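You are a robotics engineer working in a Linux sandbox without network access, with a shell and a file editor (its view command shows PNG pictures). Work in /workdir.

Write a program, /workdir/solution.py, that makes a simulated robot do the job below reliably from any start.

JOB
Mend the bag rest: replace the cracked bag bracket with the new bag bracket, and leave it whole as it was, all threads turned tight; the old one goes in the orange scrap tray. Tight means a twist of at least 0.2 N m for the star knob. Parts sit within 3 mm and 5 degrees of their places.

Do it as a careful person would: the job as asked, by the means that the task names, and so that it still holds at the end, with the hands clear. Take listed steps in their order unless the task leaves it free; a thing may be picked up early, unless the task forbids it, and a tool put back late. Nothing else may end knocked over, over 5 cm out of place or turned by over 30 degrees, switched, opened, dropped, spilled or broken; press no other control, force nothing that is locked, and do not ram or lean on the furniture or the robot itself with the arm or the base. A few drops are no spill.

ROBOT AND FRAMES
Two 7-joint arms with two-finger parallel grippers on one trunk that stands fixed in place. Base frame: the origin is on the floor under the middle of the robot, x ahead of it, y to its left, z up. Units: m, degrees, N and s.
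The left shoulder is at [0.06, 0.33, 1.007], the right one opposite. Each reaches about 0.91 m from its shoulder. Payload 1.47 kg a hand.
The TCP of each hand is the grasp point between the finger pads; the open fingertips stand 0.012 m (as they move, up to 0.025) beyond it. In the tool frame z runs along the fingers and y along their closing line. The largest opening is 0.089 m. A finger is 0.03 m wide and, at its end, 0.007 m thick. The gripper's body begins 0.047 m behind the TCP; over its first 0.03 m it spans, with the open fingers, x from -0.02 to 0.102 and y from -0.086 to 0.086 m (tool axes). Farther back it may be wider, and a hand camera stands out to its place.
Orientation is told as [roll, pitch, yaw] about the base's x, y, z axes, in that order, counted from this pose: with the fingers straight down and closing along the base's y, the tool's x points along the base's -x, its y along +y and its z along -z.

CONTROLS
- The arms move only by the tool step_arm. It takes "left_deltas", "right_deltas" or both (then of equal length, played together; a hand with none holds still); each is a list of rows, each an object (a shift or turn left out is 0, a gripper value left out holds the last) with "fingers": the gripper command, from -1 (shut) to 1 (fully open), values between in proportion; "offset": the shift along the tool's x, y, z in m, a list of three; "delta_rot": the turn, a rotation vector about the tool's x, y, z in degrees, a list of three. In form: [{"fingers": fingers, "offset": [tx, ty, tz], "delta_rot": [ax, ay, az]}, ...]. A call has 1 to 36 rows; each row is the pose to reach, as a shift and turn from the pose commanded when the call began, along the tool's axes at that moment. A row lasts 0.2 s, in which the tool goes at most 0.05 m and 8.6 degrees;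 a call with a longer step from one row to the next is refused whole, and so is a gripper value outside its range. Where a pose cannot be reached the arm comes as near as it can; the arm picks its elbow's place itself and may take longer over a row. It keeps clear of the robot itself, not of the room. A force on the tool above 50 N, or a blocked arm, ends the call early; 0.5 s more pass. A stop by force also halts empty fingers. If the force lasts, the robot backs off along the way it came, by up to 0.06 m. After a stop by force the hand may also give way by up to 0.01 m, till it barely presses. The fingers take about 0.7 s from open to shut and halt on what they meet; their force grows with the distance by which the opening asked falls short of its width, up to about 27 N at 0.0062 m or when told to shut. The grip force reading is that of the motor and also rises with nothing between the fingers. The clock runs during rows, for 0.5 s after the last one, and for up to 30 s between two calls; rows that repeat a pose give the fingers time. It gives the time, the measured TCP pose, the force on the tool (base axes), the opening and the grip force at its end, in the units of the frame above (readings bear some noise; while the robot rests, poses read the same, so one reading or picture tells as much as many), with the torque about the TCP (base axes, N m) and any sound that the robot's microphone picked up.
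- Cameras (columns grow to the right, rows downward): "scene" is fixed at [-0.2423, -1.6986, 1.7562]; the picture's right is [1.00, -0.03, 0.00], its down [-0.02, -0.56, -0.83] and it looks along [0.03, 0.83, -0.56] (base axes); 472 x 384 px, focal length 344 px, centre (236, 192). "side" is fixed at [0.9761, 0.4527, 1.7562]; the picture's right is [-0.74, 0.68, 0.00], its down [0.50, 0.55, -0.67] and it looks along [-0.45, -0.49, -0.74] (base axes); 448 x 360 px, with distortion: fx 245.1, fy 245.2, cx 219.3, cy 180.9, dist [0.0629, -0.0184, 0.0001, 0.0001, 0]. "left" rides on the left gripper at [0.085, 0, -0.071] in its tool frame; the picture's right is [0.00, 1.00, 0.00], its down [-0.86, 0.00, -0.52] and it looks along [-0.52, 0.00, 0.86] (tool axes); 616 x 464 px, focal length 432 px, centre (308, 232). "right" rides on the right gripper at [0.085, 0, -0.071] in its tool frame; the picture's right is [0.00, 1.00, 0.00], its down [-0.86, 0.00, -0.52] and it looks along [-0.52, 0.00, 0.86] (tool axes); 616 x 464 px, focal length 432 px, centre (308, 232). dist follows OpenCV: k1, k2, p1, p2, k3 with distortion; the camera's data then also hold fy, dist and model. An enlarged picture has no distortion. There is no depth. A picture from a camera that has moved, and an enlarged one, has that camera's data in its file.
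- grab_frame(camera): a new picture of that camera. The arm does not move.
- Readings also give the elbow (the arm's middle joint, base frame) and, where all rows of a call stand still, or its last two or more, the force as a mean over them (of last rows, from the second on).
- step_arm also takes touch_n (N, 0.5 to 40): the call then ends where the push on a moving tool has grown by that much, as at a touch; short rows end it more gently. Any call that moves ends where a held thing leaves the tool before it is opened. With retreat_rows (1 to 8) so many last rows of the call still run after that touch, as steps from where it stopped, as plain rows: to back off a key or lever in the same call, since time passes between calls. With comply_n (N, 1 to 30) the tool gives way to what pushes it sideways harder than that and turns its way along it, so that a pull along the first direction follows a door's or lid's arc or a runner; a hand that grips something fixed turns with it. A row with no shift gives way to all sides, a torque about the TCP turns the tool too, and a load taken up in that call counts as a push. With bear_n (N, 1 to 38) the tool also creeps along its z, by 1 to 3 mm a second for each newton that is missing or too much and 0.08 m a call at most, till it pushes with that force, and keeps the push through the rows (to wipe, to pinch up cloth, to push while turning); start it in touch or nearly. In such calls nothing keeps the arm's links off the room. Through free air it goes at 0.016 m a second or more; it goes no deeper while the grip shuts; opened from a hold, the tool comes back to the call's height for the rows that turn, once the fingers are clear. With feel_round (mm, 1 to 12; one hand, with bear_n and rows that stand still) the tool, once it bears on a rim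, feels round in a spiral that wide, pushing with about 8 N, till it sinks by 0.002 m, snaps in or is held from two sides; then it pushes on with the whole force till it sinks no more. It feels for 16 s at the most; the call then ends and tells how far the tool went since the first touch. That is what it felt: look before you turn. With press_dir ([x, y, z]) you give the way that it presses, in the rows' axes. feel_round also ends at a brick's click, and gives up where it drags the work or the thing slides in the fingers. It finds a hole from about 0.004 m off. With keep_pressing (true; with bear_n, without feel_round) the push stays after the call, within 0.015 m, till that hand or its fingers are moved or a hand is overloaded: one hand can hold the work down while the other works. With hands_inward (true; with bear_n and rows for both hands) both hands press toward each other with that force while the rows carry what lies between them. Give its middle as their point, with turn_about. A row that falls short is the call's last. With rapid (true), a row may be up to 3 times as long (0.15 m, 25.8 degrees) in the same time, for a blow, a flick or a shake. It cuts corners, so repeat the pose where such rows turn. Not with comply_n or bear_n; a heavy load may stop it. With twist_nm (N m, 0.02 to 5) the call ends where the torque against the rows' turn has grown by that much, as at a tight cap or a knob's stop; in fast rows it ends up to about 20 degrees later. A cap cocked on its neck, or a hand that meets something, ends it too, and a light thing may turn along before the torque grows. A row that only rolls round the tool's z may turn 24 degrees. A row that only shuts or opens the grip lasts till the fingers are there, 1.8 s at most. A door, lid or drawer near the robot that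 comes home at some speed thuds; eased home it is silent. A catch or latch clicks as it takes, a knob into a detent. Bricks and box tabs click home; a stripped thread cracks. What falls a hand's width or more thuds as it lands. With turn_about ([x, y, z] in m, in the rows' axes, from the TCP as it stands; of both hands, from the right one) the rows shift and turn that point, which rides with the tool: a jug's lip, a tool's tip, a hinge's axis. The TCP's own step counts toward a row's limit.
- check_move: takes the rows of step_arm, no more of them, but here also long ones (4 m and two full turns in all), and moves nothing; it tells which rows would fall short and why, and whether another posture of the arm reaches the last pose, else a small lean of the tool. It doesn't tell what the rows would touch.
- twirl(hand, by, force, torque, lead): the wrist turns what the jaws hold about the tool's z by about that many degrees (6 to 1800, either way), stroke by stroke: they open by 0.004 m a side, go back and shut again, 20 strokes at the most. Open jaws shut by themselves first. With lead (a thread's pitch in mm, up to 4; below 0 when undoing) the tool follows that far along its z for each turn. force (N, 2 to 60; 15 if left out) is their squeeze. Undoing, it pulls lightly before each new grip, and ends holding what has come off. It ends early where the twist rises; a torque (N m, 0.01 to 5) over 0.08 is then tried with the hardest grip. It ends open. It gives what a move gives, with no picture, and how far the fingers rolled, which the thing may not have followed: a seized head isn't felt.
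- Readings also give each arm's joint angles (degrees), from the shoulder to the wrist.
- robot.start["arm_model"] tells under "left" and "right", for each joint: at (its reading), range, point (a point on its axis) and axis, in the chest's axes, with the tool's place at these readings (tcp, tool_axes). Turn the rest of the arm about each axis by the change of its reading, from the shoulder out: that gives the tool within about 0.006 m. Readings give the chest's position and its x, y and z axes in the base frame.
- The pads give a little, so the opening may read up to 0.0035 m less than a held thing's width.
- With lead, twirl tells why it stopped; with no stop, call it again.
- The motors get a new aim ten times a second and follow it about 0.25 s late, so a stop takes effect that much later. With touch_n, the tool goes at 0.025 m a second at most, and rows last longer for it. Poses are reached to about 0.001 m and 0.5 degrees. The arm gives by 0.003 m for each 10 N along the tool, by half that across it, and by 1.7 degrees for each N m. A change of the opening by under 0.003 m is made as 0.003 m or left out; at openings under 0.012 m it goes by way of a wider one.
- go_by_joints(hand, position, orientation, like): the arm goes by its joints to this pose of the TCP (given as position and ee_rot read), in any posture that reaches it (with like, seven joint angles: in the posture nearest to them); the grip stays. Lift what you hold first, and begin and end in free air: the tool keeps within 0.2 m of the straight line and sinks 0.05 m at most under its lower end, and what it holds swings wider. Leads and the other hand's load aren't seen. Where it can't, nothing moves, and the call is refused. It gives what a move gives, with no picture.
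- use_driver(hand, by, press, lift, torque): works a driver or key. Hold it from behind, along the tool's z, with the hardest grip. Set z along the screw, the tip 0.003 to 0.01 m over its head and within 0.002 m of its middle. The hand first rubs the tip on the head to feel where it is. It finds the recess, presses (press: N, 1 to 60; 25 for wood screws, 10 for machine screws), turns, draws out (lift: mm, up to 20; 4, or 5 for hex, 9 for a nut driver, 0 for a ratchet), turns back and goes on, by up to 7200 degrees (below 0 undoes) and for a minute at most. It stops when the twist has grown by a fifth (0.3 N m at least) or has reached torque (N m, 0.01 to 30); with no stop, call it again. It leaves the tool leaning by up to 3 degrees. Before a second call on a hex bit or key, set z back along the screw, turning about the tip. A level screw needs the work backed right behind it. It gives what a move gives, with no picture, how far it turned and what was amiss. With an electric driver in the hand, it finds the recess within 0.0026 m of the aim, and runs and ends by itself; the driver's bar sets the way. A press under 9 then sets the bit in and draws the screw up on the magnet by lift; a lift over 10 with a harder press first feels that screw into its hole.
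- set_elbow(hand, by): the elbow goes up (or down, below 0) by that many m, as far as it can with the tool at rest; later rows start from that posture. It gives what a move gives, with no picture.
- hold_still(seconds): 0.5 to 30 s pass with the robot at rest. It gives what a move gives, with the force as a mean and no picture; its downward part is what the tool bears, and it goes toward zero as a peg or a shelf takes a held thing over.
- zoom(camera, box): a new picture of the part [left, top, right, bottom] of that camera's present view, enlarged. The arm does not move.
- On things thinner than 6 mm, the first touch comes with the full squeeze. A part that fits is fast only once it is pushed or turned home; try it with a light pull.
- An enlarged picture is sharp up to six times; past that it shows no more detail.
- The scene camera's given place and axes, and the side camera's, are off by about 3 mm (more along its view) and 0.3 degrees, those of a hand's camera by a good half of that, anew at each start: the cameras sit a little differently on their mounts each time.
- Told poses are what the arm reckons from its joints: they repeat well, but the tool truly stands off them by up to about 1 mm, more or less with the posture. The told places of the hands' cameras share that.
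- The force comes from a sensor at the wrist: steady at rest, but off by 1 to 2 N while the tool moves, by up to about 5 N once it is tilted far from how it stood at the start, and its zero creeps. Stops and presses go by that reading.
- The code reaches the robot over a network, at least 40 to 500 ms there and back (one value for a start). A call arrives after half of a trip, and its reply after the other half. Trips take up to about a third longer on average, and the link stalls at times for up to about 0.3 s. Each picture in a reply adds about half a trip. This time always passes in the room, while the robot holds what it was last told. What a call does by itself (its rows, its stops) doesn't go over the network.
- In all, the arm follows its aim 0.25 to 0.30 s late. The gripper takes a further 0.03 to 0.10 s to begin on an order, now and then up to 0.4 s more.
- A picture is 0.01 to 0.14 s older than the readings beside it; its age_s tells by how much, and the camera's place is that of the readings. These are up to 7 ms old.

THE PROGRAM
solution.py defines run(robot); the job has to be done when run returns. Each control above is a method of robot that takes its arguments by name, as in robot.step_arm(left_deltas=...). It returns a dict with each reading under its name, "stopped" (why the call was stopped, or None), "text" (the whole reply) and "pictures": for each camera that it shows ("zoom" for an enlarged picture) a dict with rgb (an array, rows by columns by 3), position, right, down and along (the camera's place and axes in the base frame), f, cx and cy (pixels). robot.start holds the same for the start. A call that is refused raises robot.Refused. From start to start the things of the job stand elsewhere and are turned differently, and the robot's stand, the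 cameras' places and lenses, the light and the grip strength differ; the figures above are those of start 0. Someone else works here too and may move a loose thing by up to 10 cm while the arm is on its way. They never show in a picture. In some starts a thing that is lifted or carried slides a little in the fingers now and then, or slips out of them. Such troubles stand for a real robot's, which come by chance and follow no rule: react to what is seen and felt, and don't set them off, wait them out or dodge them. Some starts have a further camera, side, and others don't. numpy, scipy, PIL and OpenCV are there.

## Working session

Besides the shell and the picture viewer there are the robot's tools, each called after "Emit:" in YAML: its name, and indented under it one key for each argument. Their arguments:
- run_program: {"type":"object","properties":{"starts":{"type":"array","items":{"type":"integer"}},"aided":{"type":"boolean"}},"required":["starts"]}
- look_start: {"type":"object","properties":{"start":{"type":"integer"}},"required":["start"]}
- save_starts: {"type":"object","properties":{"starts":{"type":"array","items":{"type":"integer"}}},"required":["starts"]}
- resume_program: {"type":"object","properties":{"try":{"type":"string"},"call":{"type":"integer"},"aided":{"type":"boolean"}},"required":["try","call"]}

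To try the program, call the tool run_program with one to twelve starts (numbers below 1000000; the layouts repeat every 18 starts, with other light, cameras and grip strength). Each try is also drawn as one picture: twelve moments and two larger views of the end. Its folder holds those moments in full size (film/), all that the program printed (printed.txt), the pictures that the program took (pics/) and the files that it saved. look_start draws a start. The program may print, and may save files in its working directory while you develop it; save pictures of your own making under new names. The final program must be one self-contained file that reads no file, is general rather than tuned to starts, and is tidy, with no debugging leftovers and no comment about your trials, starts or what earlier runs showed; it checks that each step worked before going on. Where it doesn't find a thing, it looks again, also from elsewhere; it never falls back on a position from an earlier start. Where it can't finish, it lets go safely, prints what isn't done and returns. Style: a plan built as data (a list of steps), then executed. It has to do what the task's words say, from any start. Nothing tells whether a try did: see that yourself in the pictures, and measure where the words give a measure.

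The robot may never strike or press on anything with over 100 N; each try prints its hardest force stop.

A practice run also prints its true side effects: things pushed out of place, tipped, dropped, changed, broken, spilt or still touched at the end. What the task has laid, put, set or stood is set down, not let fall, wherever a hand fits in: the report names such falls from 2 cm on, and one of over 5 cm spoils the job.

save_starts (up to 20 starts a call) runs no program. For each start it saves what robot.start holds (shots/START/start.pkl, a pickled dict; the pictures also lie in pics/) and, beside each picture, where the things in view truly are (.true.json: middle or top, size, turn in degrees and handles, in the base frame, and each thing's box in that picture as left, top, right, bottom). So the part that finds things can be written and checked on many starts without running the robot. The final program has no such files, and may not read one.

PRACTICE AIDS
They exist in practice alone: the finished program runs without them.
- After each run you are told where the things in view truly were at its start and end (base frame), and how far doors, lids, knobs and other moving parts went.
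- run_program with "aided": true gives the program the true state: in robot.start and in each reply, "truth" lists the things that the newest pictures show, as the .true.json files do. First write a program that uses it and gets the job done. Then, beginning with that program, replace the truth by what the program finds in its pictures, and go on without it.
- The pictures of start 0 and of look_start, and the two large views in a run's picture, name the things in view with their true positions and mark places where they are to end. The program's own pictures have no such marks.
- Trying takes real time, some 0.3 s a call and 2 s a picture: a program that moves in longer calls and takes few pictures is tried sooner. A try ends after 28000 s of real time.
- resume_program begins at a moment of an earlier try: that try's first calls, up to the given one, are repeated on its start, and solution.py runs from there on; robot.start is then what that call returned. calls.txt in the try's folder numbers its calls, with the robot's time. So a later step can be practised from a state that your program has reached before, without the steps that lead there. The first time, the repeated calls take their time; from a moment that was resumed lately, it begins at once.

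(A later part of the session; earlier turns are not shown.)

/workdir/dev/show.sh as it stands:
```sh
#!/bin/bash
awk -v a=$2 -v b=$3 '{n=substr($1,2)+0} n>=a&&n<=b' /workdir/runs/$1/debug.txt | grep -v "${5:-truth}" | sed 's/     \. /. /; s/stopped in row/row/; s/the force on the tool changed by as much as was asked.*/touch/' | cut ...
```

Emit:
run_program:
  starts: [35,41,43,46,47,48,49,52,53,36,37,40]
  aided: true

```text
start 35: the program ran to its end; ended at 600 s after 269 calls; force stops 0; side effects: none; picture: runs/021_start35/film.png
truly, at the start (base frame, m): new bag bracket middle [0.795, -0.087, 0.765], turned 92.0 degrees; clamp plate middle [0.68, -0.025, 0.802], turned -90.0 degrees; star knob middle [0.68, 0.009, 0.815], turned -90.0 degrees; star knob middle [0.68, -0.059, 0.815], turned -90.0 degrees; cracked bag bracket middle [0.68, -0.025, 0.807], turned -90.0 degrees; scrap top [0.684, 0.187, 0.744], turned 4.0 degrees; green plug middle [0.547, -0.404, 0.746], turned 0.0 degrees; yellow plug middle [0.597, -0.41, 0.746], turned 180.0 degrees; red plug middle [0.635, -0.389, 0.746], turned 0.0 degrees; blue plug middle [0.679, -0.384, 0.746], turned 0.0 degrees
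truly, at the end (base frame, m): new bag bracket middle [0.679, -0.026, 0.807], turned 91.0 degrees; clamp plate middle [0.68, -0.025, 0.802], turned -90.0 degrees; star knob middle [0.68, 0.009, 0.815], turned -94.0 degrees; star knob middle [0.68, -0.059, 0.815], turned -93.0 degrees; cracked bag bracket middle [0.684, 0.187, 0.769], turned 4.0 degrees; scrap top [0.684, 0.187, 0.744], turned 4.0 degrees; green plug middle [0.547, -0.404, 0.746], turned 0.0 degrees; reducing bush middle [0.57, 0.425, 0.749], turned -90.0 degrees; green grinding wheel middle [0.65, 0.335, 0.78], turned -90.0 degrees; yellow plug middle [0.597, -0.41, 0.746], turned 180.0 degrees; paper blotter middle [0.585, 0.51, 0.758], turned -90.0 degrees; round wooden prop middle [0.65, 0.335, 0.755], turned -90.0 degrees; red plug middle [0.635, -0.389, 0.746], turned 0.0 degrees; brass hand nut middle [0.645, 0.438, 0.748], turned -90.0 degrees; blue plug middle [0.679, -0.384, 0.746], turned 0.0 degrees; blotter rest middle [0.585, 0.555, 0.751], turned -90.0 degrees
[268 594s] Done: the new bracket is fitted, both knobs are tight and the cracked bracket is in the tray.
[269 600s] cpu 15

start 41: the program ran to its end; ended at 611 s after 257 calls; force stops 0; side effects: none; picture: runs/021_start41/film.png
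truly, at the start (base frame, m): new bag bracket middle [0.621, -0.288, 0.765], turned -35.0 degrees; clamp plate middle [0.68, -0.075, 0.802], turned -90.0 degrees; star knob middle [0.68, -0.041, 0.815], turned -90.0 degrees; star knob middle [0.68, -0.109, 0.815], turned -90.0 degrees; cracked bag bracket middle [0.68, -0.075, 0.807], turned -90.0 degrees; scrap top [0.681, 0.121, 0.744], turned 5.0 degrees; green plug middle [0.547, -0.454, 0.746], turned 0.0 degrees; yellow plug middle [0.596, -0.46, 0.746], turned 180.0 degrees
truly, at the end (base frame, m): new bag bracket middle [0.681, -0.074, 0.807], turned -90.0 degrees; clamp plate middle [0.681, -0.075, 0.802], turned -90.0 degrees; star knob middle [0.68, -0.041, 0.815], turned -130.0 degrees; star knob middle [0.68, -0.109, 0.815], turned -94.0 degrees; cracked bag bracket middle [0.68, 0.121, 0.769], turned -175.0 degrees; scrap top [0.681, 0.121, 0.744], turned 5.0 degrees; reducing bush middle [0.57, 0.375, 0.749], turned -90.0 degrees; green plug middle [0.547, -0.454, 0.746], turned 0.0 degrees; paper blotter middle [0.585, 0.46, 0.758], turned -90.0 degrees; green grinding wheel middle [0.65, 0.285, 0.78], turned -90.0 degrees; brass hand nut middle [0.645, 0.388, 0.748], turned -90.0 degrees; blotter rest middle [0.585, 0.505, 0.751], turned -90.0 degrees; round wooden prop middle [0.65, 0.285, 0.755], turned -90.0 degrees; red plug middle [0.635, -0.439, 0.746], turned 0.0 degrees; paper blotter middle [0.585, 0.55, 0.758], turned -90.0 degrees; blue plug middle [0.679, -0.434, 0.746], turned 0.0 degrees
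[256 606s] Done: the new bracket is fitted, both knobs are tight and the cracked bracket is in the tray.
[257 611s] cpu 16

start 43: the program ran to its end; ended at 653 s after 274 calls; force stops 0; side effects: none; picture: runs/021_start43/film.png
truly, at the start (base frame, m): new bag bracket middle [0.701, -0.28, 0.765], turned -12.0 degrees; clamp plate middle [0.68, -0.075, 0.802], turned -90.0 degrees; star knob middle [0.68, -0.041, 0.815], turned -90.0 degrees; star knob middle [0.68, -0.109, 0.815], turned -90.0 degrees; cracked bag bracket middle [0.68, -0.075, 0.807], turned -90.0 degrees; scrap top [0.674, 0.13, 0.744], turned -15.0 degrees; green plug middle [0.547, -0.454, 0.746], turned 0.0 degrees; yellow plug middle [0.596, -0.46, 0.746], turned 180.0 degrees; red plug middle [0.635, -0.439, 0.746], turned 0.0 degrees; blue plug middle [0.679, -0.434, 0.746], turned 0.0 degrees
truly, at the end (base frame, m): new bag bracket middle [0.679, -0.076, 0.807], turned 90.0 degrees; clamp plate middle [0.68, -0.075, 0.802], turned -90.0 degrees; star knob middle [0.68, -0.041, 0.815], turned 178.0 degrees; star knob middle [0.68, -0.109, 0.815], turned -92.0 degrees; cracked bag bracket middle [0.673, 0.129, 0.769], turned -15.0 degrees; scrap top [0.674, 0.13, 0.744], turned -15.0 degrees; reducing bush middle [0.57, 0.375, 0.749], turned -90.0 degrees; green plug middle [0.547, -0.454, 0.746], turned 0.0 degrees; paper blotter middle [0.585, 0.46, 0.758], turned -90.0 degrees; green grinding wheel middle [0.65, 0.285, 0.78], turned -90.0 degrees; brass hand nut middle [0.645, 0.388, 0.748], turned -90.0 degrees; blotter rest middle [0.585, 0.505, 0.751], turned -90.0 degrees; round wooden prop middle [0.65, 0.285, 0.755], turned -90.0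 degrees; red plug middle [0.635, -0.439, 0.746], turned 0.0 degrees; paper blotter middle [0.585, 0.55, 0.758], turned -90.0 degrees; blue plug middle [0.679, -0.434, 0.746], turned 0.0 degrees
[5 10s] Trouble (find the rest, the tray and the new bracket): it found no way there; nothing moved
[273 648s] Done: the new bracket is fitted, both knobs are tight and the cracked bracket is in the tray.
[274 653s] cpu 22

start 46: the program ran to its end; ended at 627 s after 269 calls; force stops 0; side effects: none; picture: runs/021_start46/film.png
truly, at the start (base frame, m): new bag bracket middle [0.665, -0.306, 0.765], turned 10.0 degrees; clamp plate middle [0.68, -0.075, 0.802], turned -90.0 degrees; star knob middle [0.68, -0.041, 0.815], turned -90.0 degrees; star knob middle [0.68, -0.109, 0.815], turned -90.0 degrees; cracked bag bracket middle [0.68, -0.075, 0.807], turned -90.0 degrees; scrap top [0.713, 0.123, 0.744], turned -6.0 degrees; green grinding wheel middle [0.65, 0.285, 0.78], turned -90.0 degrees; round wooden prop middle [0.65, 0.285, 0.755], turned -90.0 degrees; orange scrap tray middle [0.713, 0.123, 0.755], turned -6.0 degrees; green plug middle [0.547, -0.454, 0.746], turned 0.0 degrees; reducing bush middle [0.57, 0.375, 0.749], turned -90.0 degrees; yellow plug middle [0.596, -0.46, 0.746], turned 180.0 degrees; red plug middle [0.635, -0.439, 0.746], turned 0.0 degrees; brass hand nut middle [0.645, 0.388, 0.748], turned -90.0 degrees; blue plug middle [0.679, -0.434, 0.746], turned 0.0 degrees
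truly, at the end (base frame, m): new bag bracket middle [0.68, -0.074, 0.807], turned 89.0 degrees; clamp plate middle [0.68, -0.075, 0.802], turned -90.0 degrees; star knob middle [0.68, -0.041, 0.815], turned 176.0 degrees; star knob middle [0.68, -0.109, 0.815], turned -96.0 degrees; cracked bag bracket middle [0.712, 0.124, 0.769], turned -6.0 degrees; scrap top [0.713, 0.123, 0.744], turned -6.0 degrees; reducing bush middle [0.57, 0.375, 0.749], turned -90.0 degrees; green plug middle [0.547, -0.454, 0.746], turned 0.0 degrees; paper blotter middle [0.585, 0.46, 0.758], turned -90.0 degrees; green grinding wheel middle [0.65, 0.285, 0.78], turned -90.0 degrees; yellow plug middle [0.596, -0.46, 0.746], turned 180.0 degrees; brass hand nut middle [0.645, 0.388, 0.748], turned -90.0 degrees; blotter rest middle [0.585, 0.505, 0.751], turned -90.0 degrees; round wooden prop middle [0.65, 0.285, 0.755], turned -90.0 degrees; red plug middle [0.635, -0.439, 0.746], turned 0.0 degrees; blue plug middle [0.679, -0.434, 0.746], turned 0.0 degrees
[268 621s] Done: the new bracket is fitted, both knobs are tight and the cracked bracket is in the tray.
[269 626s] cpu 17

start 47: the program ran to its end; ended at 659 s after 247 calls; force stops 0; side effects: none; picture: runs/021_start47/film.png
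truly, at the start (base frame, m): new bag bracket middle [0.646, -0.316, 0.765], turned 141.0 degrees; clamp plate middle [0.68, -0.075, 0.802], turned -90.0 degrees; star knob middle [0.68, -0.041, 0.815], turned -90.0 degrees; star knob middle [0.68, -0.109, 0.815], turned -90.0 degrees; cracked bag bracket middle [0.68, -0.075, 0.807], turned -90.0 degrees; scrap top [0.728, 0.161, 0.744], turned -2.0 degrees; green plug middle [0.547, -0.454, 0.746], turned 0.0 degrees; yellow plug middle [0.596, -0.46, 0.746], turned 180.0 degrees; red plug middle [0.635, -0.439, 0.746], turned 0.0 degrees; blue plug middle [0.679, -0.434, 0.746], turned 0.0 degrees; green grinding wheel middle [0.65, 0.285, 0.78], turned -90.0 degrees; round wooden prop middle [0.65, 0.285, 0.755], turned -90.0 degrees; reducing bush middle [0.57, 0.375, 0.749], turned -90.0 degrees; orange scrap tray middle [0.728, 0.161, 0.755], turned -2.0 degrees; brass hand nut middle [0.645, 0.388, 0.748], turned -90.0 degrees
truly, at the end (base frame, m): new bag bracket middle [0.646, -0.316, 0.765], turned 141.0 degrees; clamp plate middle [0.593, 0.028, 0.744], turned -120.0 degrees; star knob middle [0.582, -0.141, 0.749], turned -108.0 degrees; star knob middle [0.583, -0.072, 0.749], turned -73.0 degrees; cracked bag bracket middle [0.68, -0.076, 0.807], turned -89.0 degrees; scrap top [0.728, 0.161, 0.744], turned -2.0 degrees; reducing bush middle [0.57, 0.375, 0.749], turned -90.0 degrees; green plug middle [0.547, -0.454, 0.746], turned 0.0 degrees; paper blotter middle [0.585, 0.46, 0.758], turned -90.0 degrees; green grinding wheel middle [0.65, 0.285, 0.78], turned -90.0 degrees; yellow plug middle [0.596, -0.46, 0.746], turned 180.0 degrees; brass hand nut middle [0.645, 0.388, 0.748],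 turned -90.0 degrees; blotter rest middle [0.585, 0.505, 0.751], turned -90.0 degrees; round wooden prop middle [0.65, 0.285, 0.755], turned -90.0 degrees; red plug middle [0.635, -0.439, 0.746], turned 0.0 degrees; paper blotter middle [0.585, 0.55, 0.758], turned -90.0 degrees
[111 313s] Trouble (lay the cracked bracket in the scrap tray): the cracked bracket left the fingers
[157 431s] Trouble (lay the cracked bracket in the scrap tray): the cracked bracket is not to be seen standing on the bench
[200 540s] Trouble (lay the cracked bracket in the scrap tray): the cracked bracket is not to be seen standing on the bench
[243 650s] Trouble (lay the cracked bracket in the scrap tray): the cracked bracket is not to be seen standing on the bench
[245 654s] Not done: lay the cracked bracket in the scrap tray; fit the new bracket; put the clamp plate back; screw the first knob tight; screw the second knob tight
[247 658s] cpu 50

start 48: the program ran to its end; ended at 686 s after 284 calls; force stops 0; side effects: none; picture: runs/021_start48/film.png
truly, at the start (base frame, m): new bag bracket middle [0.575, -0.097, 0.765], turned -74.0 degrees; clamp plate middle [0.68, -0.025, 0.802], turned -90.0 degrees; star knob middle [0.68, 0.009, 0.815], turned -90.0 degrees; star knob middle [0.68, -0.059, 0.815], turned -90.0 degrees; cracked bag bracket middle [0.68, -0.025, 0.807], turned -90.0 degrees; scrap top [0.669, 0.162, 0.744], turned -8.0 degrees
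truly, at the end (base frame, m): new bag bracket middle [0.68, -0.025, 0.807], turned -90.0 degrees; clamp plate middle [0.681, -0.025, 0.802], turned -90.0 degrees; star knob middle [0.68, 0.009, 0.815], turned -105.0 degrees; star knob middle [0.68, -0.059, 0.815], turned -95.0 degrees; cracked bag bracket middle [0.668, 0.162, 0.769], turned -8.0 degrees; scrap top [0.669, 0.162, 0.744], turned -8.0 degrees; green plug middle [0.547, -0.404, 0.746], turned 0.0 degrees; reducing bush middle [0.57, 0.425, 0.749], turned -90.0 degrees; green grinding wheel middle [0.65, 0.335, 0.78], turned -90.0 degrees; yellow plug middle [0.597, -0.41, 0.746], turned 180.0 degrees; paper blotter middle [0.585, 0.51, 0.758], turned -90.0 degrees; red plug middle [0.635, -0.389, 0.746], turned 0.0 degrees; round wooden prop middle [0.65, 0.335, 0.755], turned -90.0 degrees; brass hand nut middle [0.645, 0.438, 0.748], turned -90.0 degrees; blue plug middle [0.679, -0.384, 0.746], turned 0.0 degrees; blotter rest middle [0.585, 0.555, 0.751], turned -90.0 degrees
[218 537s] Trouble (screw the second knob tight): the second knob does not go onto the studs in this grip
[283 680s] Done: the new bracket is fitted, both knobs are tight and the cracked bracket is in the tray.
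[284 686s] cpu 14

start 49: the program ran to its end; ended at 541 s after 264 calls; force stops 0; side effects: none; picture: runs/021_start49/film.png
truly, at the start (base frame, m): new bag bracket middle [0.655, -0.249, 0.765], turned -170.0 degrees; clamp plate middle [0.68, -0.075, 0.802], turned -90.0 degrees; star knob middle [0.68, -0.041, 0.815], turned -90.0 degrees; star knob middle [0.68, -0.109, 0.815], turned -90.0 degrees; cracked bag bracket middle [0.68, -0.075, 0.807], turned -90.0 degrees; scrap top [0.66, 0.146, 0.744], turned 4.0 degrees; orange scrap tray middle [0.66, 0.146, 0.755], turned 4.0 degrees; green grinding wheel middle [0.65, 0.285, 0.78], turned -90.0 degrees; round wooden prop middle [0.65, 0.285, 0.755], turned -90.0 degrees; reducing bush middle [0.57, 0.375, 0.749], turned -90.0 degrees; green plug middle [0.547, -0.454, 0.746], turned 0.0 degrees; yellow plug middle [0.596, -0.46, 0.746], turned 180.0 degrees; brass hand nut middle [0.645, 0.388, 0.748], turned -90.0 degrees; red plug middle [0.635, -0.439, 0.746], turned 0.0 degrees
truly, at the end (base frame, m): new bag bracket middle [0.68, -0.076, 0.807], turned -90.0 degrees; clamp plate middle [0.68, -0.075, 0.802], turned -90.0 degrees; star knob middle [0.68, -0.041, 0.815], turned -126.0 degrees; star knob middle [0.68, -0.109, 0.815], turned -91.0 degrees; cracked bag bracket middle [0.655, 0.146, 0.769], turned -176.0 degrees; scrap top [0.66, 0.146, 0.744], turned 4.0 degrees; reducing bush middle [0.57, 0.375, 0.749], turned -90.0 degrees; green plug middle [0.547, -0.454, 0.746], turned 0.0 degrees; paper blotter middle [0.585, 0.46, 0.758], turned -90.0 degrees; green grinding wheel middle [0.65, 0.285, 0.78], turned -90.0 degrees; brass hand nut middle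 [0.645, 0.388, 0.748], turned -90.0 degrees; blotter rest middle [0.585, 0.505, 0.751], turned -90.0 degrees; round wooden prop middle [0.65, 0.285, 0.755], turned -90.0 degrees; red plug middle [0.635, -0.439, 0.746], turned 0.0 degrees; blue plug middle [0.679, -0.434, 0.746], turned 0.0 degrees; orange scrap tray middle [0.66, 0.146, 0.755], turned 4.0 degrees
[263 536s] Done: the new bracket is fitted, both knobs are tight and the cracked bracket is in the tray.
[264 541s] cpu 16

start 52: the program ran to its end; ended at 537 s after 257 calls; force stops 0; side effects: none; picture: runs/021_start52/film.png
truly, at the start (base frame, m): new bag bracket middle [0.575, -0.249, 0.765], turned 92.0 degrees; clamp plate middle [0.68, -0.075, 0.802], turned -90.0 degrees; star knob middle [0.68, -0.041, 0.815], turned -90.0 degrees; star knob middle [0.68, -0.109, 0.815], turned -90.0 degrees; cracked bag bracket middle [0.68, -0.075, 0.807], turned -90.0 degrees; scrap top [0.676, 0.109, 0.744], turned -5.0 degrees; orange scrap tray middle [0.676, 0.109, 0.755], turned -5.0 degrees; green grinding wheel middle [0.65, 0.285, 0.78], turned -90.0 degrees; round wooden prop middle [0.65, 0.285, 0.755], turned -90.0 degrees; reducing bush middle [0.57, 0.375, 0.749], turned -90.0 degrees; green plug middle [0.547, -0.454, 0.746], turned 0.0 degrees; brass hand nut middle [0.645, 0.388, 0.748], turned -90.0 degrees; yellow plug middle [0.596, -0.46, 0.746], turned 180.0 degrees; red plug middle [0.635, -0.439, 0.746], turned 0.0 degrees
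truly, at the end (base frame, m): new bag bracket middle [0.68, -0.075, 0.807], turned 90.0 degrees; clamp plate middle [0.68, -0.075, 0.802], turned -90.0 degrees; star knob middle [0.68, -0.041, 0.815], turned -99.0 degrees; star knob middle [0.68, -0.109, 0.815], turned -92.0 degrees; cracked bag bracket middle [0.678, 0.109, 0.769], turned 175.0 degrees; scrap top [0.676, 0.109, 0.744], turned -5.0 degrees; reducing bush middle [0.57, 0.375, 0.749], turned -90.0 degrees; green plug middle [0.547, -0.454, 0.746], turned 0.0 degrees; paper blotter middle [0.585, 0.46, 0.758], turned -90.0 degrees; green grinding wheel middle [0.65, 0.285, 0.78], turned -90.0 degrees; yellow plug middle [0.596, -0.46, 0.746], turned 180.0 degrees; brass hand nut middle [0.645, 0.388, 0.748], turned -90.0 degrees; blotter rest middle [0.585, 0.505, 0.751], turned -90.0 degrees; round wooden prop middle [0.65, 0.285, 0.755], turned -90.0 degrees; red plug middle [0.635, -0.439, 0.746], turned 0.0 degrees; paper blotter middle [0.585, 0.55, 0.758], turned -90.0 degrees
[256 532s] Done: the new bracket is fitted, both knobs are tight and the cracked bracket is in the tray.
[257 537s] cpu 16

start 53: the program ran to its end; ended at 591 s after 286 calls; force stops 0; side effects: none; picture: runs/021_start53/film.png
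truly, at the start (base frame, m): new bag bracket middle [0.795, -0.087, 0.765], turned 92.0 degrees; clamp plate middle [0.68, -0.025, 0.802], turned -90.0 degrees; star knob middle [0.68, 0.009, 0.815], turned -90.0 degrees; star knob middle [0.68, -0.059, 0.815], turned -90.0 degrees; cracked bag bracket middle [0.68, -0.025, 0.807], turned -90.0 degrees; scrap top [0.684, 0.187, 0.744], turned 4.0 degrees; green plug middle [0.547, -0.404, 0.746], turned 0.0 degrees; yellow plug middle [0.597, -0.41, 0.746], turned 180.0 degrees; green grinding wheel middle [0.65, 0.335, 0.78], turned -90.0 degrees; red plug middle [0.635, -0.389, 0.746], turned 0.0 degrees; round wooden prop middle [0.65, 0.335, 0.755], turned -90.0 degrees; orange scrap tray middle [0.684, 0.187, 0.755], turned 4.0 degrees; reducing bush middle [0.57, 0.425, 0.749], turned -90.0 degrees
truly, at the end (base frame, m): new bag bracket middle [0.68, -0.024, 0.807], turned 90.0 degrees; clamp plate middle [0.68, -0.025, 0.802], turned -90.0 degrees; star knob middle [0.68, 0.009, 0.815], turned -92.0 degrees; star knob middle [0.68, -0.059, 0.815], turned -92.0 degrees; cracked bag bracket middle [0.682, 0.187, 0.769], turned 4.0 degrees; scrap top [0.684, 0.187, 0.744], turned 4.0 degrees; green plug middle [0.547, -0.404, 0.746], turned 0.0 degrees; reducing bush middle [0.57, 0.425, 0.749], turned -90.0 degrees; green grinding wheel middle [0.65, 0.335, 0.78], turned -90.0 degrees; yellow plug middle [0.597, -0.41, 0.746], turned 180.0 degrees; red plug middle [0.635, -0.389, 0.746], turned 0.0 degrees; round wooden prop middle [0.65, 0.335, 0.755], turned -90.0 degrees; brass hand nut middle [0.645, 0.438, 0.748], turned -90.0 degrees; blue plug middle [0.679, -0.384, 0.746], turned 0.0 degrees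; orange scrap tray middle [0.684, 0.187, 0.755], turned 4.0 degrees
[122 279s] Trouble (lay the cracked bracket in the scrap tray): the cracked bracket stops short of the tray's floor
[123 280s] Trouble (let go safely): this grip does not bring the cracked bracket to the bench
[124 282s] Trouble (let go safely): this grip does not bring the cracked bracket to the bench
[125 283s] Trouble (let go safely): this grip does not bring the cracked bracket to the bench
[126 284s] Trouble (let go safely): this grip does not bring the cracked bracket to the bench
[285 586s] Done: the new bracket is fitted, both knobs are tight and the cracked bracket is in the tray.
[286 591s] cpu 15

start 36: the program ran to its end; ended at 554 s after 248 calls; force stops 0; side effects: none; picture: runs/021_start36/film.png
truly, at the start (base frame, m): new bag bracket middle [0.675, -0.178, 0.765], turned 13.0 degrees; clamp plate middle [0.68, 0.025, 0.802], turned -90.0 degrees; star knob middle [0.68, 0.059, 0.815], turned -90.0 degrees; star knob middle [0.68, -0.009, 0.815], turned -90.0 degrees; cracked bag bracket middle [0.68, 0.025, 0.807], turned -90.0 degrees; scrap top [0.676, 0.224, 0.744], turned 3.0 degrees; green plug middle [0.547, -0.354, 0.746], turned 0.0 degrees; yellow plug middle [0.597, -0.36, 0.746], turned 180.0 degrees; red plug middle [0.635, -0.339, 0.746], turned 0.0 degrees; blue plug middle [0.679, -0.334, 0.746], turned 0.0 degrees
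truly, at the end (base frame, m): new bag bracket middle [0.681, 0.025, 0.807], turned 90.0 degrees; clamp plate middle [0.68, 0.024, 0.802], turned -90.0 degrees; star knob middle [0.68, 0.059, 0.815], turned -115.0 degrees; star knob middle [0.68, -0.009, 0.815], turned -105.0 degrees; cracked bag bracket middle [0.679, 0.224, 0.769], turned 3.0 degrees; scrap top [0.676, 0.224, 0.744], turned 3.0 degrees; green plug middle [0.547, -0.354, 0.746], turned 0.0 degrees; yellow plug middle [0.597, -0.36, 0.746], turned 180.0 degrees; green grinding wheel middle [0.65, 0.385, 0.78], turned -90.0 degrees; reducing bush middle [0.57, 0.475, 0.749], turned -90.0 degrees; red plug middle [0.635, -0.339, 0.746], turned 0.0 degrees; paper blotter middle [0.585, 0.56, 0.758], turned -90.0 degrees; blue plug middle [0.679, -0.334, 0.746], turned 0.0 degrees; brass hand nut middle [0.645, 0.488, 0.748], turned -90.0 degrees; orange scrap tray middle [0.676, 0.224, 0.755], turned 3.0 degrees; blotter rest middle [0.585, 0.605, 0.751], turned -90.0 degrees
[246 544s] Done: the new bracket is fitted, both knobs are tight and the cracked bracket is in the tray.
[248 554s] cpu 14

start 37: the program ran to its end; ended at 573 s after 266 calls; force stops 0; side effects: none; picture: runs/021_start37/film.png
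truly, at the start (base frame, m): new bag bracket middle [0.705, -0.345, 0.765], turned 168.0 degrees; clamp plate middle [0.73, -0.125, 0.802], turned -90.0 degrees; star knob middle [0.73, -0.091, 0.815], turned -90.0 degrees; star knob middle [0.73, -0.159, 0.815], turned -90.0 degrees; cracked bag bracket middle [0.73, -0.125, 0.807], turned -90.0 degrees; scrap top [0.71, 0.066, 0.744], turned -8.0 degrees; green grinding wheel middle [0.7, 0.235, 0.78], turned -90.0 degrees; reducing bush middle [0.62, 0.325, 0.749], turned -90.0 degrees; round wooden prop middle [0.7, 0.235, 0.755], turned -90.0 degrees; orange scrap tray middle [0.71, 0.066, 0.755], turned -8.0 degrees; brass hand nut middle [0.695, 0.338, 0.748], turned -90.0 degrees; paper blotter middle [0.635, 0.41, 0.758], turned -90.0 degrees
truly, at the end (base frame, m): new bag bracket middle [0.731, -0.125, 0.807], turned -90.0 degrees; clamp plate middle [0.73, -0.124, 0.802], turned -90.0 degrees; star knob middle [0.73, -0.091, 0.815], turned -125.0 degrees; star knob middle [0.73, -0.159, 0.815], turned -175.0 degrees; cracked bag bracket middle [0.705, 0.067, 0.769], turned 172.0 degrees; scrap top [0.71, 0.066, 0.744], turned -8.0 degrees; reducing bush middle [0.62, 0.325, 0.749], turned -90.0 degrees; paper blotter middle [0.635, 0.41, 0.758], turned -90.0 degrees; green plug middle [0.597, -0.504, 0.746], turned 0.0 degrees; blotter rest middle [0.635, 0.455, 0.751], turned -90.0 degrees; green grinding wheel middle [0.7, 0.235, 0.78], turned -90.0 degrees; brass hand nut middle [0.695, 0.338, 0.748], turned -90.0 degrees; round wooden prop middle [0.7, 0.235, 0.755], turned -90.0 degrees
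[119 271s] Trouble (fit the new bracket): the new bracket left the fingers
[265 568s] Done: the new bracket is fitted, both knobs are tight and the cracked bracket is in the tray.
[266 573s] cpu 16

start 40: the program ran to its end; ended at 615 s after 252 calls; force stops 0; side effects: none; picture: runs/021_start40/film.png
truly, at the start (base frame, m): new bag bracket middle [0.577, -0.07, 0.765], turned 100.0 degrees; clamp plate middle [0.68, -0.075, 0.802], turned -90.0 degrees; star knob middle [0.68, -0.041, 0.815], turned -90.0 degrees; star knob middle [0.68, -0.109, 0.815], turned -90.0 degrees; cracked bag bracket middle [0.68, -0.075, 0.807], turned -90.0 degrees; scrap top [0.662, 0.114, 0.744], turned 5.0 degrees; green plug middle [0.547, -0.454, 0.746], turned 0.0 degrees; yellow plug middle [0.596, -0.46, 0.746], turned 180.0 degrees; red plug middle [0.635, -0.439, 0.746], turned 0.0 degrees
truly, at the end (base frame, m): new bag bracket middle [0.68, -0.074, 0.807], turned 90.0 degrees; clamp plate middle [0.681, -0.075, 0.802], turned -90.0 degrees; star knob middle [0.68, -0.041, 0.815], turned -96.0 degrees; star knob middle [0.68, -0.109, 0.815], turned -180.0 degrees; cracked bag bracket middle [0.662, 0.113, 0.769], turned -175.0 degrees; reducing bush middle [0.57, 0.375, 0.749], turned -90.0 degrees; green plug middle [0.547, -0.454, 0.746], turned 0.0 degrees; paper blotter middle [0.585, 0.46, 0.758], turned -90.0 degrees; green grinding wheel middle [0.65, 0.285, 0.78], turned -90.0 degrees; yellow plug middle [0.596, -0.46, 0.746], turned 180.0 degrees; brass hand nut middle [0.645, 0.388, 0.748], turned -90.0 degrees; blotter rest middle [0.585, 0.505, 0.751], turned -90.0 degrees; red plug middle [0.635, -0.439, 0.746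], turned 0.0 degrees; paper blotter middle [0.585, 0.55, 0.758], turned -90.0 degrees; blue plug middle [0.679, -0.434, 0.746], turned 0.0 degrees
[126 316s] Trouble (fit the new bracket): the fingers met something on their way round the new bracket
[251 609s] Done: the new bracket is fitted, both knobs are tight and the cracked bracket is in the tray.
[252 615s] cpu 15
```

```bash
cd /workdir && echo 47; dev/show.sh 021_start47 108 112 210; echo 37; dev/show.sh 021_start37 115 124 210 xx; echo 43; dev/show.sh 021_start43 0 8 210; echo 40; dev/show.sh 021_start40 119 131 210 xx
```

```text
47
[108 307s] . l step 1  [0.6793, -0.0765, 0.814] [0.0, 20.0, 90.0] F [-0.1, 0.6, 0.1] Tz -0.01 w 0.0359 g 26 j 28,60,2,55,19,57,-71  
[109 310s] . l step 9 {'touch_n': 12} [0.6794, -0.0768, 0.8581] [0.0, 20.0, 90.0] F [0.1, 0.2, -1.3] Tz -0.01 w 0.0359 g 26 j 28,57,2,52,18,62,-69  
[109 310s]  < pick_up cracked bracket tray -> left
[110 311s] . l step 17  [0.685, -0.0479, 0.8677] [0.2, 20.1, 100.6] F [0.6, 0.4, 0.2] Tz -0.04 w 0.0 g 21 j 27,50,-1,63,20,56,-62 STOP row 4 (left hand): the held thing left the tool; the commanded pose is now 
[111 313s] . l hold 0 {'seconds': 0.5} [0.685, -0.0478, 0.8677] [0.1, 20.1, 100.5] F [-0.2, 0.2, 0.3] Tz 0.0 w 0.0 g 21 j 27,50,-1,63,20,56,-62  
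[111 313s] !! Trouble (lay the cracked bracket in the scrap tray): the cracked bracket left the fingers
[111 313s] == let go safely
[112 314s] . l hold 0 {'seconds': 0.5} [0.685, -0.0478, 0.8678] [0.1, 20.1, 100.5] F [-0.1, 0.1, 0.0] Tz 0.01 w 0.0 g 21 j 27,50,-1,63,20,56,-62  
37
[115 265s] . r step 1  [0.706, -0.3451, 0.7728] [0.1, 10.0, 167.7] F [-0.2, -0.1, -0.1] Tz 0.02 w 0.0564 g 0 j 12,43,-15,94,14,36,4  
[116 267s] . r step 1  [0.7062, -0.3451, 0.7721] [0.1, 9.9, 168.1] F [0.2, -0.2, -0.2] Tz 0.0 w 0.036 g 28 j 12,43,-15,93,14,36,3  
[117 268s] . r step 3 {'touch_n': 12} [0.7058, -0.3452, 0.7873] [0.1, 10.0, 168.1] F [-0.1, -0.1, -1.5] Tz 0.01 w 0.036 g 28 j 12,41,-16,94,13,37,3  
[117 268s]  < pick_up new bracket studs -> right
[118 270s] . r step 19  [0.7137, -0.2794, 0.8309] [0.3, 9.9, -161.0] F [-0.2, -0.3, -0.5] Tz 0.01 w 0.0 g 22 j 9,38,-6,90,9,43,-21 STOP row 7 (right hand): the held thing left the tool; the commanded pose is no
[119 271s] . r hold 0 {'seconds': 0.5} [0.7136, -0.2793, 0.8308] [0.1, 10.0, -161.1] F [-0.2, -0.4, -0.2] Tz 0.01 w 0.0 g 22 j 9,38,-6,90,9,43,-21  
[119 271s] !! Trouble (fit the new bracket): the new bracket left the fingers
[119 271s] == let go safely
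[120 272s] . r hold 0 {'seconds': 0.5} [0.7137, -0.2793, 0.8308] [0.1, 10.0, -161.1] F [-0.1, -0.2, -0.3] Tz 0.01 w 0.0 g 22 j 9,38,-6,90,9,43,-21  
[121 273s] . r hold 0 {'seconds': 0.5} [0.7137, -0.2793, 0.8309] [0.1, 10.0, -161.1] F [-0.2, -0.5, -0.3] Tz 0.02 w 0.0 g 22 j 9,38,-6,90,9,43,-21  
[122 275s] . r step 1  [0.7137, -0.2793, 0.8308] [0.1, 10.0, -161.1] F [-0.1, -0.4, -0.1] Tz 0.02 w 0.036 g 0 j 9,38,-6,90,9,43,-21  
[123 277s] . r step 8 {'touch_n': 10} [0.7134, -0.279, 0.8709] [0.2, 10.0, -161.1] F [0.0, -0.4, -0.2] Tz 0.01 w 0.036 g 0 j 9,34,-7,88,8,48,-20  
[123 277s]  < recover -> None
[123 277s] == fit the new bracket
[124 283s] . r step 23  [0.6642, -0.2791, 0.9606] [-0.2, -0.1, -25.2] F [-0.2, -0.4, -0.3] Tz 0.01 w 0.0888 g 0 j -8,28,18,81,-9,72,-145  
43
[0 0s] == find the rest, the tray and the new bracket
[1 1s] . l set_ 0 {'hand': 'left', 'by': 0.3} [0.3845, 0.074, 1.0943] [0.0, 0.0, 0.0] F [0.2, 0.0, -0.1] Tz 0.0 w 0.0888 g 0 j 40,-12,-1,109,0,83,-142  left hand out of reach, approached as far as the arm can: 
[2 4s] . l step 11  [0.545, 0.0589, 1.1101] [0.0, 0.0, -0.1] F [0.5, 0.4, -0.4] Tz 0.01 w 0.0888 g 0 j 33,18,-6,71,2,92,-152  
[3 4s]    search 3476 3.4s ['(0.6996,-0.2819,0.7397 y168.1 t0.0) m0.74 s0.49', '(0.9319,0.2762,0.7397 y13.7 t0.0) m0.41 s0.60']
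[3 4s]    crack None
[3 4s]    crack None
[3 4s]  < sight new bracket _ -> None
[3 4s]    search 95 0.5s ['(0.6724,0.1269,0.7397 y165.1 t0.0) m0.63 s1.00']
[3 4s]  < sight scrap tray _ -> (0.6724,0.1269,0.7397 y165.1 t0.0)
[4 10s] . r set_ 0 {'hand': 'right', 'by': 0.3} [0.5288, -0.2955, 1.0134] [0.0, 0.0, -0.2] F [0.0, 0.0, 0.0] Tz 0.0 w 0.0888 g 0 j -88,15,99,110,-15,72,-164  right hand out of reach, approached as far as the ar
[5 10s] !! Trouble (find the rest, the tray and the new bracket): it found no way there; nothing moved
[5 10s] == let go safely
[6 12s] . r hold 0 {'seconds': 0.5} [0.5288, -0.2953, 1.0135] [0.0, 0.0, -0.1] F [0.0, 0.0, -0.1] Tz 0.0 w 0.0888 g 0 j -88,15,99,110,-15,72,-164  
[7 13s] . r hold 0 {'seconds': 0.5} [0.5288, -0.2953, 1.0135] [0.0, 0.0, -0.1] F [0.0, -0.1, 0.0] Tz 0.0 w 0.0888 g 0 j -88,15,99,110,-15,72,-164  
[7 13s]  < recover -> None
[7 13s] == find the rest, the tray and the new bracket
[8 15s] . l step 5  [0.5449, 0.0589, 1.11] [0.0, 0.0, -0.1] F [0.2, 0.2, -0.1] Tz 0.01 w 0.0888 g 0 j 33,18,-6,71,2,92,-152  
40
[119 302s] . r step 1  [0.6611, 0.113, 0.7756] [0.0, 20.8, -174.9] F [-0.2, -0.4, 0.1] Tz 0.03 w 0.0463 g 0 j 46,58,-12,67,-4,38,39  
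[120 304s] . r step 5  [0.6399, 0.1111, 0.8526] [0.0, 20.8, -174.9] F [-0.1, -0.3, 0.3] Tz 0.02 w 0.0463 g 0 j 48,47,-12,74,-5,43,39  
[121 304s]    truth new(0.577,-0.070,0.740 y100 t0) plate(0.644,-0.293,0.740 y-180 t0) knob(0.733,-0.253,0.740 y-109 t0) knob(0.621,-0.224,0.740 y-163 t0) old(0.662,0.113,0.744 y-175 t0) tray(0.662,0.114,0.740 
[121 304s]    fit BRACKET (0.6616,0.1124,0.7423 y-174.8 t0.0) m0.55 s0.74 d [-0.2  0.5  0. ] [ 0.  0. -0.]
[121 304s] == fit the new bracket
[121 304s]  < choose_grip new bracket studs -> (right (0.5769,-0.0711,0.7383 y-79.8 t0.0) (0.0000,0.0000,0.0293 y180.0 t180.0))
[122 309s] . r step 18  [0.5771, -0.0711, 0.8548] [-0.1, 0.0, -79.6] F [-0.1, -0.2, 0.0] Tz 0.01 w 0.0564 g 0 j 14,28,15,99,-8,54,-68  
[123 309s]    truth new(0.577,-0.070,0.740 y100 t0) plate(0.644,-0.293,0.740 y-180 t0) knob(0.733,-0.253,0.740 y-109 t0) knob(0.621,-0.224,0.740 y-163 t0) old(0.662,0.113,0.744 y-175 t0) tray(0.662,0.114,0.740 
[123 309s]    fit BRACKET (0.5761,-0.0713,0.7383 y100.3 t0.0) m0.67 s0.81 d [-0.1  0.8  0. ] [0.  0.  0.1]
[123 309s]    crack False
[123 309s]  < sight new bracket _ -> (0.5761,-0.0713,0.7383 y100.3 t0.0)
[124 311s] . r step 2  [0.5767, -0.071, 0.8201] [-0.1, 0.0, -79.6] F [0.2, 0.0, 0.1] Tz 0.0 w 0.0564 g 0 j 14,31,14,101,-10,50,-68  
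[125 312s] . r step 1  [0.5764, -0.0711, 0.8198] [-0.1, 0.0, -79.6] F [0.0, -0.1, -0.1] Tz 0.0 w 0.0564 g 0 j 14,31,14,101,-10,49,-68  
[126 316s] . r step 14 {'touch_n': 4} [0.5766, -0.0714, 0.7757] [-0.2, 0.0, -79.6] F [-0.1, 0.1, 0.2] Tz 0.01 w 0.0564 g 0 j 15,36,13,102,-11,44,-67 STOP row 14 (right hand): touch
[126 316s] !! Trouble (fit the new bracket): the fingers met something on their way round the new bracket
[126 316s] == let go safely
[127 317s] . r hold 0 {'seconds': 0.5} [0.5768, -0.0713, 0.7761] [-0.1, 0.0, -79.6] F [0.0, -0.1, 0.1] Tz 0.01 w 0.0564 g 0 j 15,36,13,102,-11,44,-67  
[128 318s] . r hold 0 {'seconds': 0.5} [0.5768, -0.0713, 0.7761] [-0.1, 0.0, -79.6] F [-0.2, 0.0, 0.1] Tz 0.01 w 0.0564 g 0 j 15,36,13,102,-11,44,-67  
[129 320s] . r step 1  [0.5768, -0.0713, 0.7761] [-0.1, 0.0, -79.6] F [-0.1, 0.0, 0.1] Tz 0.01 w 0.0663 g 0 j 15,36,13,102,-11,44,-67  
[130 322s] . r step 9 {'touch_n': 10} [0.576, -0.0714, 0.8164] [-0.1, 0.0, -79.6] F [0.0, 0.1, 0.2] Tz 0.0 w 0.0663 g 0 j 14,31,14,101,-10,49,-67  
[130 322s]  < recover -> None
[130 322s] == fit the new bracket
[130 322s]  < choose_grip new bracket studs -> (right (0.5761,-0.0713,0.7383 y-79.7 t0.0) (0.0000,0.0000,0.0293 y180.0 t180.0))
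[131 324s] . r step 6  [0.5753, -0.0713, 0.8548] [0.3, 0.1, -79.8] F [0.0, -0.2, 0.0] Tz 0.0 w 0.0564 g 0 j 14,28,15,100,-9,53,-68  
```

```bash
cd /workdir && echo 48; dev/show.sh 021_start48 208 219 230 xx; echo 53; dev/show.sh 021_start53 110 134 230 xx
```

```text
48
[208 522s] . r step 26  [0.7281, -0.1952, 0.8263] [0.0, 9.1, 164.0] F [-0.2, 0.4, -0.9] Tz -0.02 w 0.0461 g 0 j 18,44,-8,79,2,49,28  
[209 523s] . r step 4  [0.7326, -0.2066, 0.8234] [-0.1, 10.2, 149.9] F [0.3, 0.3, -0.3] Tz -0.02 w 0.0461 g 0 j 21,46,-12,77,2,50,42  
[210 523s]    truth new(0.680,-0.025,0.782 y-90 t0) plate(0.681,-0.025,0.798 y-90 t0) knob(0.742,-0.212,0.740 y-112 t0) knob(0.680,-0.059,0.806 y-95 t0) old(0.668,0.162,0.744 y-8 t0) tray(0.669,0.162,0.740 y-8 t0)
[210 523s]    fit KNOB (0.7413,-0.2114,0.7366 y0.0 t0.0) m0.81 s1.00 d [-0.1  0.4  0. ] [0. 0. 0.]
[210 523s]  < sight second knob _ -> (0.7413,-0.2114,0.7366 y0.0 t0.0)
[211 525s] . r step 2  [0.7416, -0.2118, 0.7899] [0.0, 10.0, 149.9] F [-0.2, 0.5, -0.1] Tz -0.01 w 0.0461 g 0 j 20,51,-12,75,3,48,41  
[212 526s] . r step 1  [0.7412, -0.2118, 0.7894] [0.0, 10.1, 149.9] F [-0.3, 0.3, -0.5] Tz -0.01 w 0.0461 g 0 j 20,51,-12,75,3,48,41  
[213 529s] . r step 6 {'touch_n': 4} [0.7409, -0.2116, 0.7687] [0.0, 10.0, 149.9] F [-0.2, 0.0, -0.3] Tz 0.0 w 0.0461 g 0 j 19,53,-11,75,3,46,41  
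[214 530s] . r step 1  [0.7409, -0.2114, 0.7688] [0.0, 10.1, 149.9] F [-0.2, 0.1, -0.3] Tz 0.0 w 0.0461 g 0 j 19,53,-11,75,3,46,41  
[215 531s] . r step 1  [0.7409, -0.2114, 0.7686] [0.0, 10.1, 149.9] F [-0.2, 0.1, -0.2] Tz 0.0 w 0.0256 g 28 j 19,53,-11,75,3,46,41  
[216 533s] . r step 3 {'touch_n': 12} [0.7411, -0.2117, 0.7834] [0.0, 10.1, 149.9] F [-0.3, 0.0, -0.3] Tz 0.0 w 0.0256 g 28 j 20,51,-12,75,3,47,41  
[216 533s]  < pick_up second knob studs -> right
[217 537s] . r step 16  [0.6793, 0.0087, 0.8572] [0.0, 9.9, 179.9] F [0.1, 0.4, -0.1] Tz -0.01 w 0.0256 g 28 j 32,48,-3,68,-3,56,32  
[217 537s]  < carry right studs -> (0.6793,0.0092,0.8026 y-180.0 t0.0)
[218 537s]    truth new(0.680,-0.025,0.782 y-90 t0) plate(0.681,-0.025,0.798 y-90 t0) knob(0.681,0.010,0.828 y-81 t0) knob(0.680,-0.059,0.806 y-95 t0) old(0.668,0.162,0.744 y-8 t0) tray(0.669,0.162,0.740 y-8 t0)
[218 537s]    fit KNOB (0.6810,0.0105,0.8252 y-180.0 t0.2) m0.67 s1.00 d [-1.4 -1.8 -0. ] [ 0.  0. -0.]
[218 537s]  < check_grip right -> False
[218 537s] !! Trouble (screw the second knob tight): the second knob does not go onto the studs in this grip
[218 537s] == let go safely
[219 539s] . r hold 0 {'seconds': 0.5} [0.6794, 0.009, 0.8564] [0.0, 9.8, 179.9] F [-0.3, 0.5, -0.5] Tz -0.02 w 0.0256 g 28 j 32,48,-3,68,-3,56,32  
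53
[110 259s] . l step 1  [0.6802, -0.0244, 0.8647] [0.1, 10.0, 90.0] F [0.1, 0.1, 0.1] Tz 0.0 w 0.056 g 0 j 26,55,1,53,8,68,-66  
[111 260s] . l step 1  [0.6811, -0.0256, 0.8648] [0.1, 10.0, 90.0] F [-0.2, 0.1, 0.3] Tz 0.01 w 0.056 g 0 j 26,55,1,53,8,68,-66  
[112 263s] . l step 13 {'touch_n': 4} [0.6808, -0.0253, 0.8134] [0.1, 10.1, 90.0] F [-0.3, 0.0, 0.0] Tz 0.0 w 0.056 g 0 j 26,58,2,56,8,62,-67  
[113 264s] . l step 1  [0.6807, -0.025, 0.8131] [0.1, 10.0, 90.0] F [0.0, 0.1, -0.3] Tz 0.0 w 0.056 g 0 j 26,58,2,57,8,62,-67  
[114 265s] . l step 1  [0.6813, -0.0246, 0.8132] [-0.2, 9.7, 90.0] F [0.2, -0.4, -0.1] Tz -0.02 w 0.036 g 23 j 26,57,2,57,8,61,-66  
[115 268s] . l step 9 {'touch_n': 12} [0.6812, -0.0243, 0.8571] [-0.2, 9.7, 89.9] F [0.0, -0.1, -0.9] Tz -0.01 w 0.036 g 22 j 26,55,2,54,8,67,-66  
[115 268s]  < pick_up cracked bracket tray -> left
[116 272s] . l step 18  [0.6835, 0.188, 0.8168] [-0.1, 9.9, -175.9] F [0.1, 0.0, -1.2] Tz 0.0 w 0.036 g 23 j 33,38,-24,95,17,41,8  
[116 272s]  < carry left tray -> (0.6834,0.1881,0.7431 y-175.8 t0.0)
[117 272s]    truth new(0.795,-0.087,0.740 y92 t0) plate(0.612,-0.192,0.740 y-90 t0) knob(0.582,-0.093,0.740 y-76 t0) knob(0.582,-0.023,0.740 y-77 t0) old(0.682,0.187,0.786 y4 t0) tray(0.684,0.187,0.740 y4 t0)
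[117 272s]    fit BRACKET (0.6827,0.1876,0.7850 y-176.1 t0.2) m0.76 s0.43 d [1.4 0.4 0. ] [-0.  -0.1 -0.1]
[117 272s]    fit BRACKET (0.6827,0.1876,0.7850 y-176.1 t0.2) m0.76 s0.43 d [1.4 0.4 0.1] [ 0.  -0.1 -0.1]
[117 272s]  < check_grip left -> True
[118 272s]    truth new(0.795,-0.087,0.740 y92 t0) plate(0.612,-0.192,0.740 y-90 t0) knob(0.582,-0.093,0.740 y-76 t0) knob(0.582,-0.023,0.740 y-77 t0) old(0.682,0.187,0.786 y4 t0) tray(0.684,0.187,0.740 y4 t0)
[118 272s]    fit TRAY (0.6823,0.1866,0.7391 y4.2 t0.0) m0.83 s0.22 d [-1.2 -1.4  0. ] [ 0.  0. -0.]
[119 274s] . l step 1  [0.6829, 0.1873, 0.8088] [-0.1, 10.0, -175.9] F [0.0, 0.1, -1.1] Tz 0.0 w 0.036 g 23 j 33,39,-23,95,17,40,8  
[120 277s] . l step 21 {'touch_n': 3} [0.6836, 0.1869, 0.7823] [-0.1, 9.8, -175.4] F [0.0, 0.2, 0.5] Tz -0.01 w 0.036 g 22 j 32,42,-22,95,18,38,8 STOP row 16 (left hand): touch
[121 278s] . l hold 0 {'seconds': 0.5} [0.6836, 0.1869, 0.7823] [-0.1, 9.8, -175.4] F [0.1, 0.2, 0.8] Tz -0.01 w 0.036 g 23 j 32,42,-22,95,18,38,8  
[121 278s]  < lower left (0.6823,0.1866,0.7431 y-175.8 t0.0) -> 0.0074
[122 279s] . l step 2  [0.683, 0.1873, 0.8194] [-0.4, 9.8, -176.0] F [-0.2, 0.3, -1.2] Tz -0.01 w 0.036 g 22 j 33,38,-24,94,16,42,8  
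[122 279s] !! Trouble (lay the cracked bracket in the scrap tray): the cracked bracket stops short of the tray's floor
[122 279s] == let go safely
[123 280s] . l hold 0 {'seconds': 0.5} [0.6831, 0.187, 0.8198] [-0.4, 9.8, -175.9] F [0.2, 0.1, -0.9] Tz 0.0 w 0.036 g 23 j 33,38,-24,94,16,42,8  
[123 280s] !! Trouble (let go safely): this grip does not bring the cracked bracket to the bench
[123 280s] == let go safely
[124 282s] . l hold 0 {'seconds': 0.5} [0.6831, 0.187, 0.8198] [-0.4, 9.8, -175.9] F [-0.1, -0.1, -0.6] Tz 0.0 w 0.036 g 23 j 33,38,-24,94,16,42,8  
[124 282s] !! Trouble (let go safely): this grip does not bring the cracked bracket to the bench
[124 282s] == let go safely
[125 283s] . l hold 0 {'seconds': 0.5} [0.6831, 0.187, 0.8198] [-0.4, 9.8, -175.9] F [0.0, -0.2, -0.7] Tz 0.0 w 0.036 g 22 j 33,38,-24,94,16,42,8  
[125 283s] !! Trouble (let go safely): this grip does not bring the cracked bracket to the bench
[125 283s] == let go safely
[126 284s] . l hold 0 {'seconds': 0.5} [0.6831, 0.187, 0.8198] [-0.4, 9.8, -175.9] F [0.0, -0.1, -0.9] Tz 0.0 w 0.036 g 23 j 33,38,-24,94,16,42,8  
[126 284s] !! Trouble (let go safely): this grip does not bring the cracked bracket to the bench
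[126 284s] == lay the cracked bracket in the scrap tray
[126 284s]  < pick_up cracked bracket tray -> left
[127 285s] . l step 5  [0.6829, 0.187, 0.8172] [-0.4, 9.8, -175.9] F [0.0, -0.1, -1.0] Tz 0.0 w 0.036 g 23 j 33,38,-23,94,16,41,8  
[127 285s]  < carry left tray -> (0.6823,0.1866,0.7431 y-175.8 t0.0)
[128 285s]    truth new(0.795,-0.087,0.740 y92 t0) plate(0.612,-0.192,0.740 y-90 t0) knob(0.582,-0.093,0.740 y-76 t0) knob(0.582,-0.023,0.740 y-77 t0) old(0.682,0.187,0.780 y4 t1) tray(0.684,0.187,0.740 y4 t0)
[128 285s]    fit BRACKET (0.6830,0.1869,0.7799 y-176.1 t1.0) m0.71 s0.45 d [-1.  -0.1 -5.5] [ 0.  1. -0.]
[128 285s]    fit BRACKET (0.6824,0.1869,0.7793 y-176.1 t0.9) m0.71 s0.45 d [-0.4 -0.1 -6.1] [ 0.   0.8 -0. ]
[128 285s]  < check_grip left -> True
[129 285s]    truth new(0.795,-0.087,0.740 y92 t0) plate(0.612,-0.192,0.740 y-90 t0) knob(0.582,-0.093,0.740 y-76 t0) knob(0.582,-0.023,0.740 y-77 t0) old(0.682,0.187,0.780 y4 t1) tray(0.684,0.187,0.740 y4 t0)
[129 285s]    fit TRAY (0.6820,0.1867,0.7391 y4.1 t0.0) m0.82 s0.22 d [-0.3  0.1  0. ] [ 0.  0. -0.]
[130 287s] . l step 1  [0.6829, 0.1867, 0.8145] [-0.3, 8.7, -175.9] F [0.0, -0.2, -0.8] Tz 0.0 w 0.036 g 23 j 33,39,-23,93,16,43,8  
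[131 292s] . l step 21 {'touch_n': 3} [0.6832, 0.1869, 0.7812] [-0.2, 8.8, -175.9] F [0.3, 0.0, 0.2] Tz 0.0 w 0.036 g 22 j 32,42,-21,94,18,39,8 STOP row 20 (left hand): touch
[132 293s] . l hold 0 {'seconds': 0.5} [0.6833, 0.1869, 0.7812] [-0.2, 8.8, -175.9] F [0.0, -0.2, 0.1] Tz -0.01 w 0.036 g 23 j 32,42,-21,94,18,39,7  
[132 293s]  < lower left (0.6820,0.1867,0.7431 y-175.9 t0.0) -> 0.0008
[133 294s] . l step 1  [0.6831, 0.1868, 0.781] [-0.2, 8.8, -175.7] F [0.1, 0.1, 0.1] Tz 0.0 w 0.0464 g 0 j 32,42,-22,94,18,39,8  
[134 295s] . l step 5  [0.6734, 0.186, 0.8607] [-0.2, 8.8, -175.7] F [-0.1, -0.1, -0.3] Tz 0.0 w 0.0464 g 0 j 34,33,-24,94,14,47,10  
```

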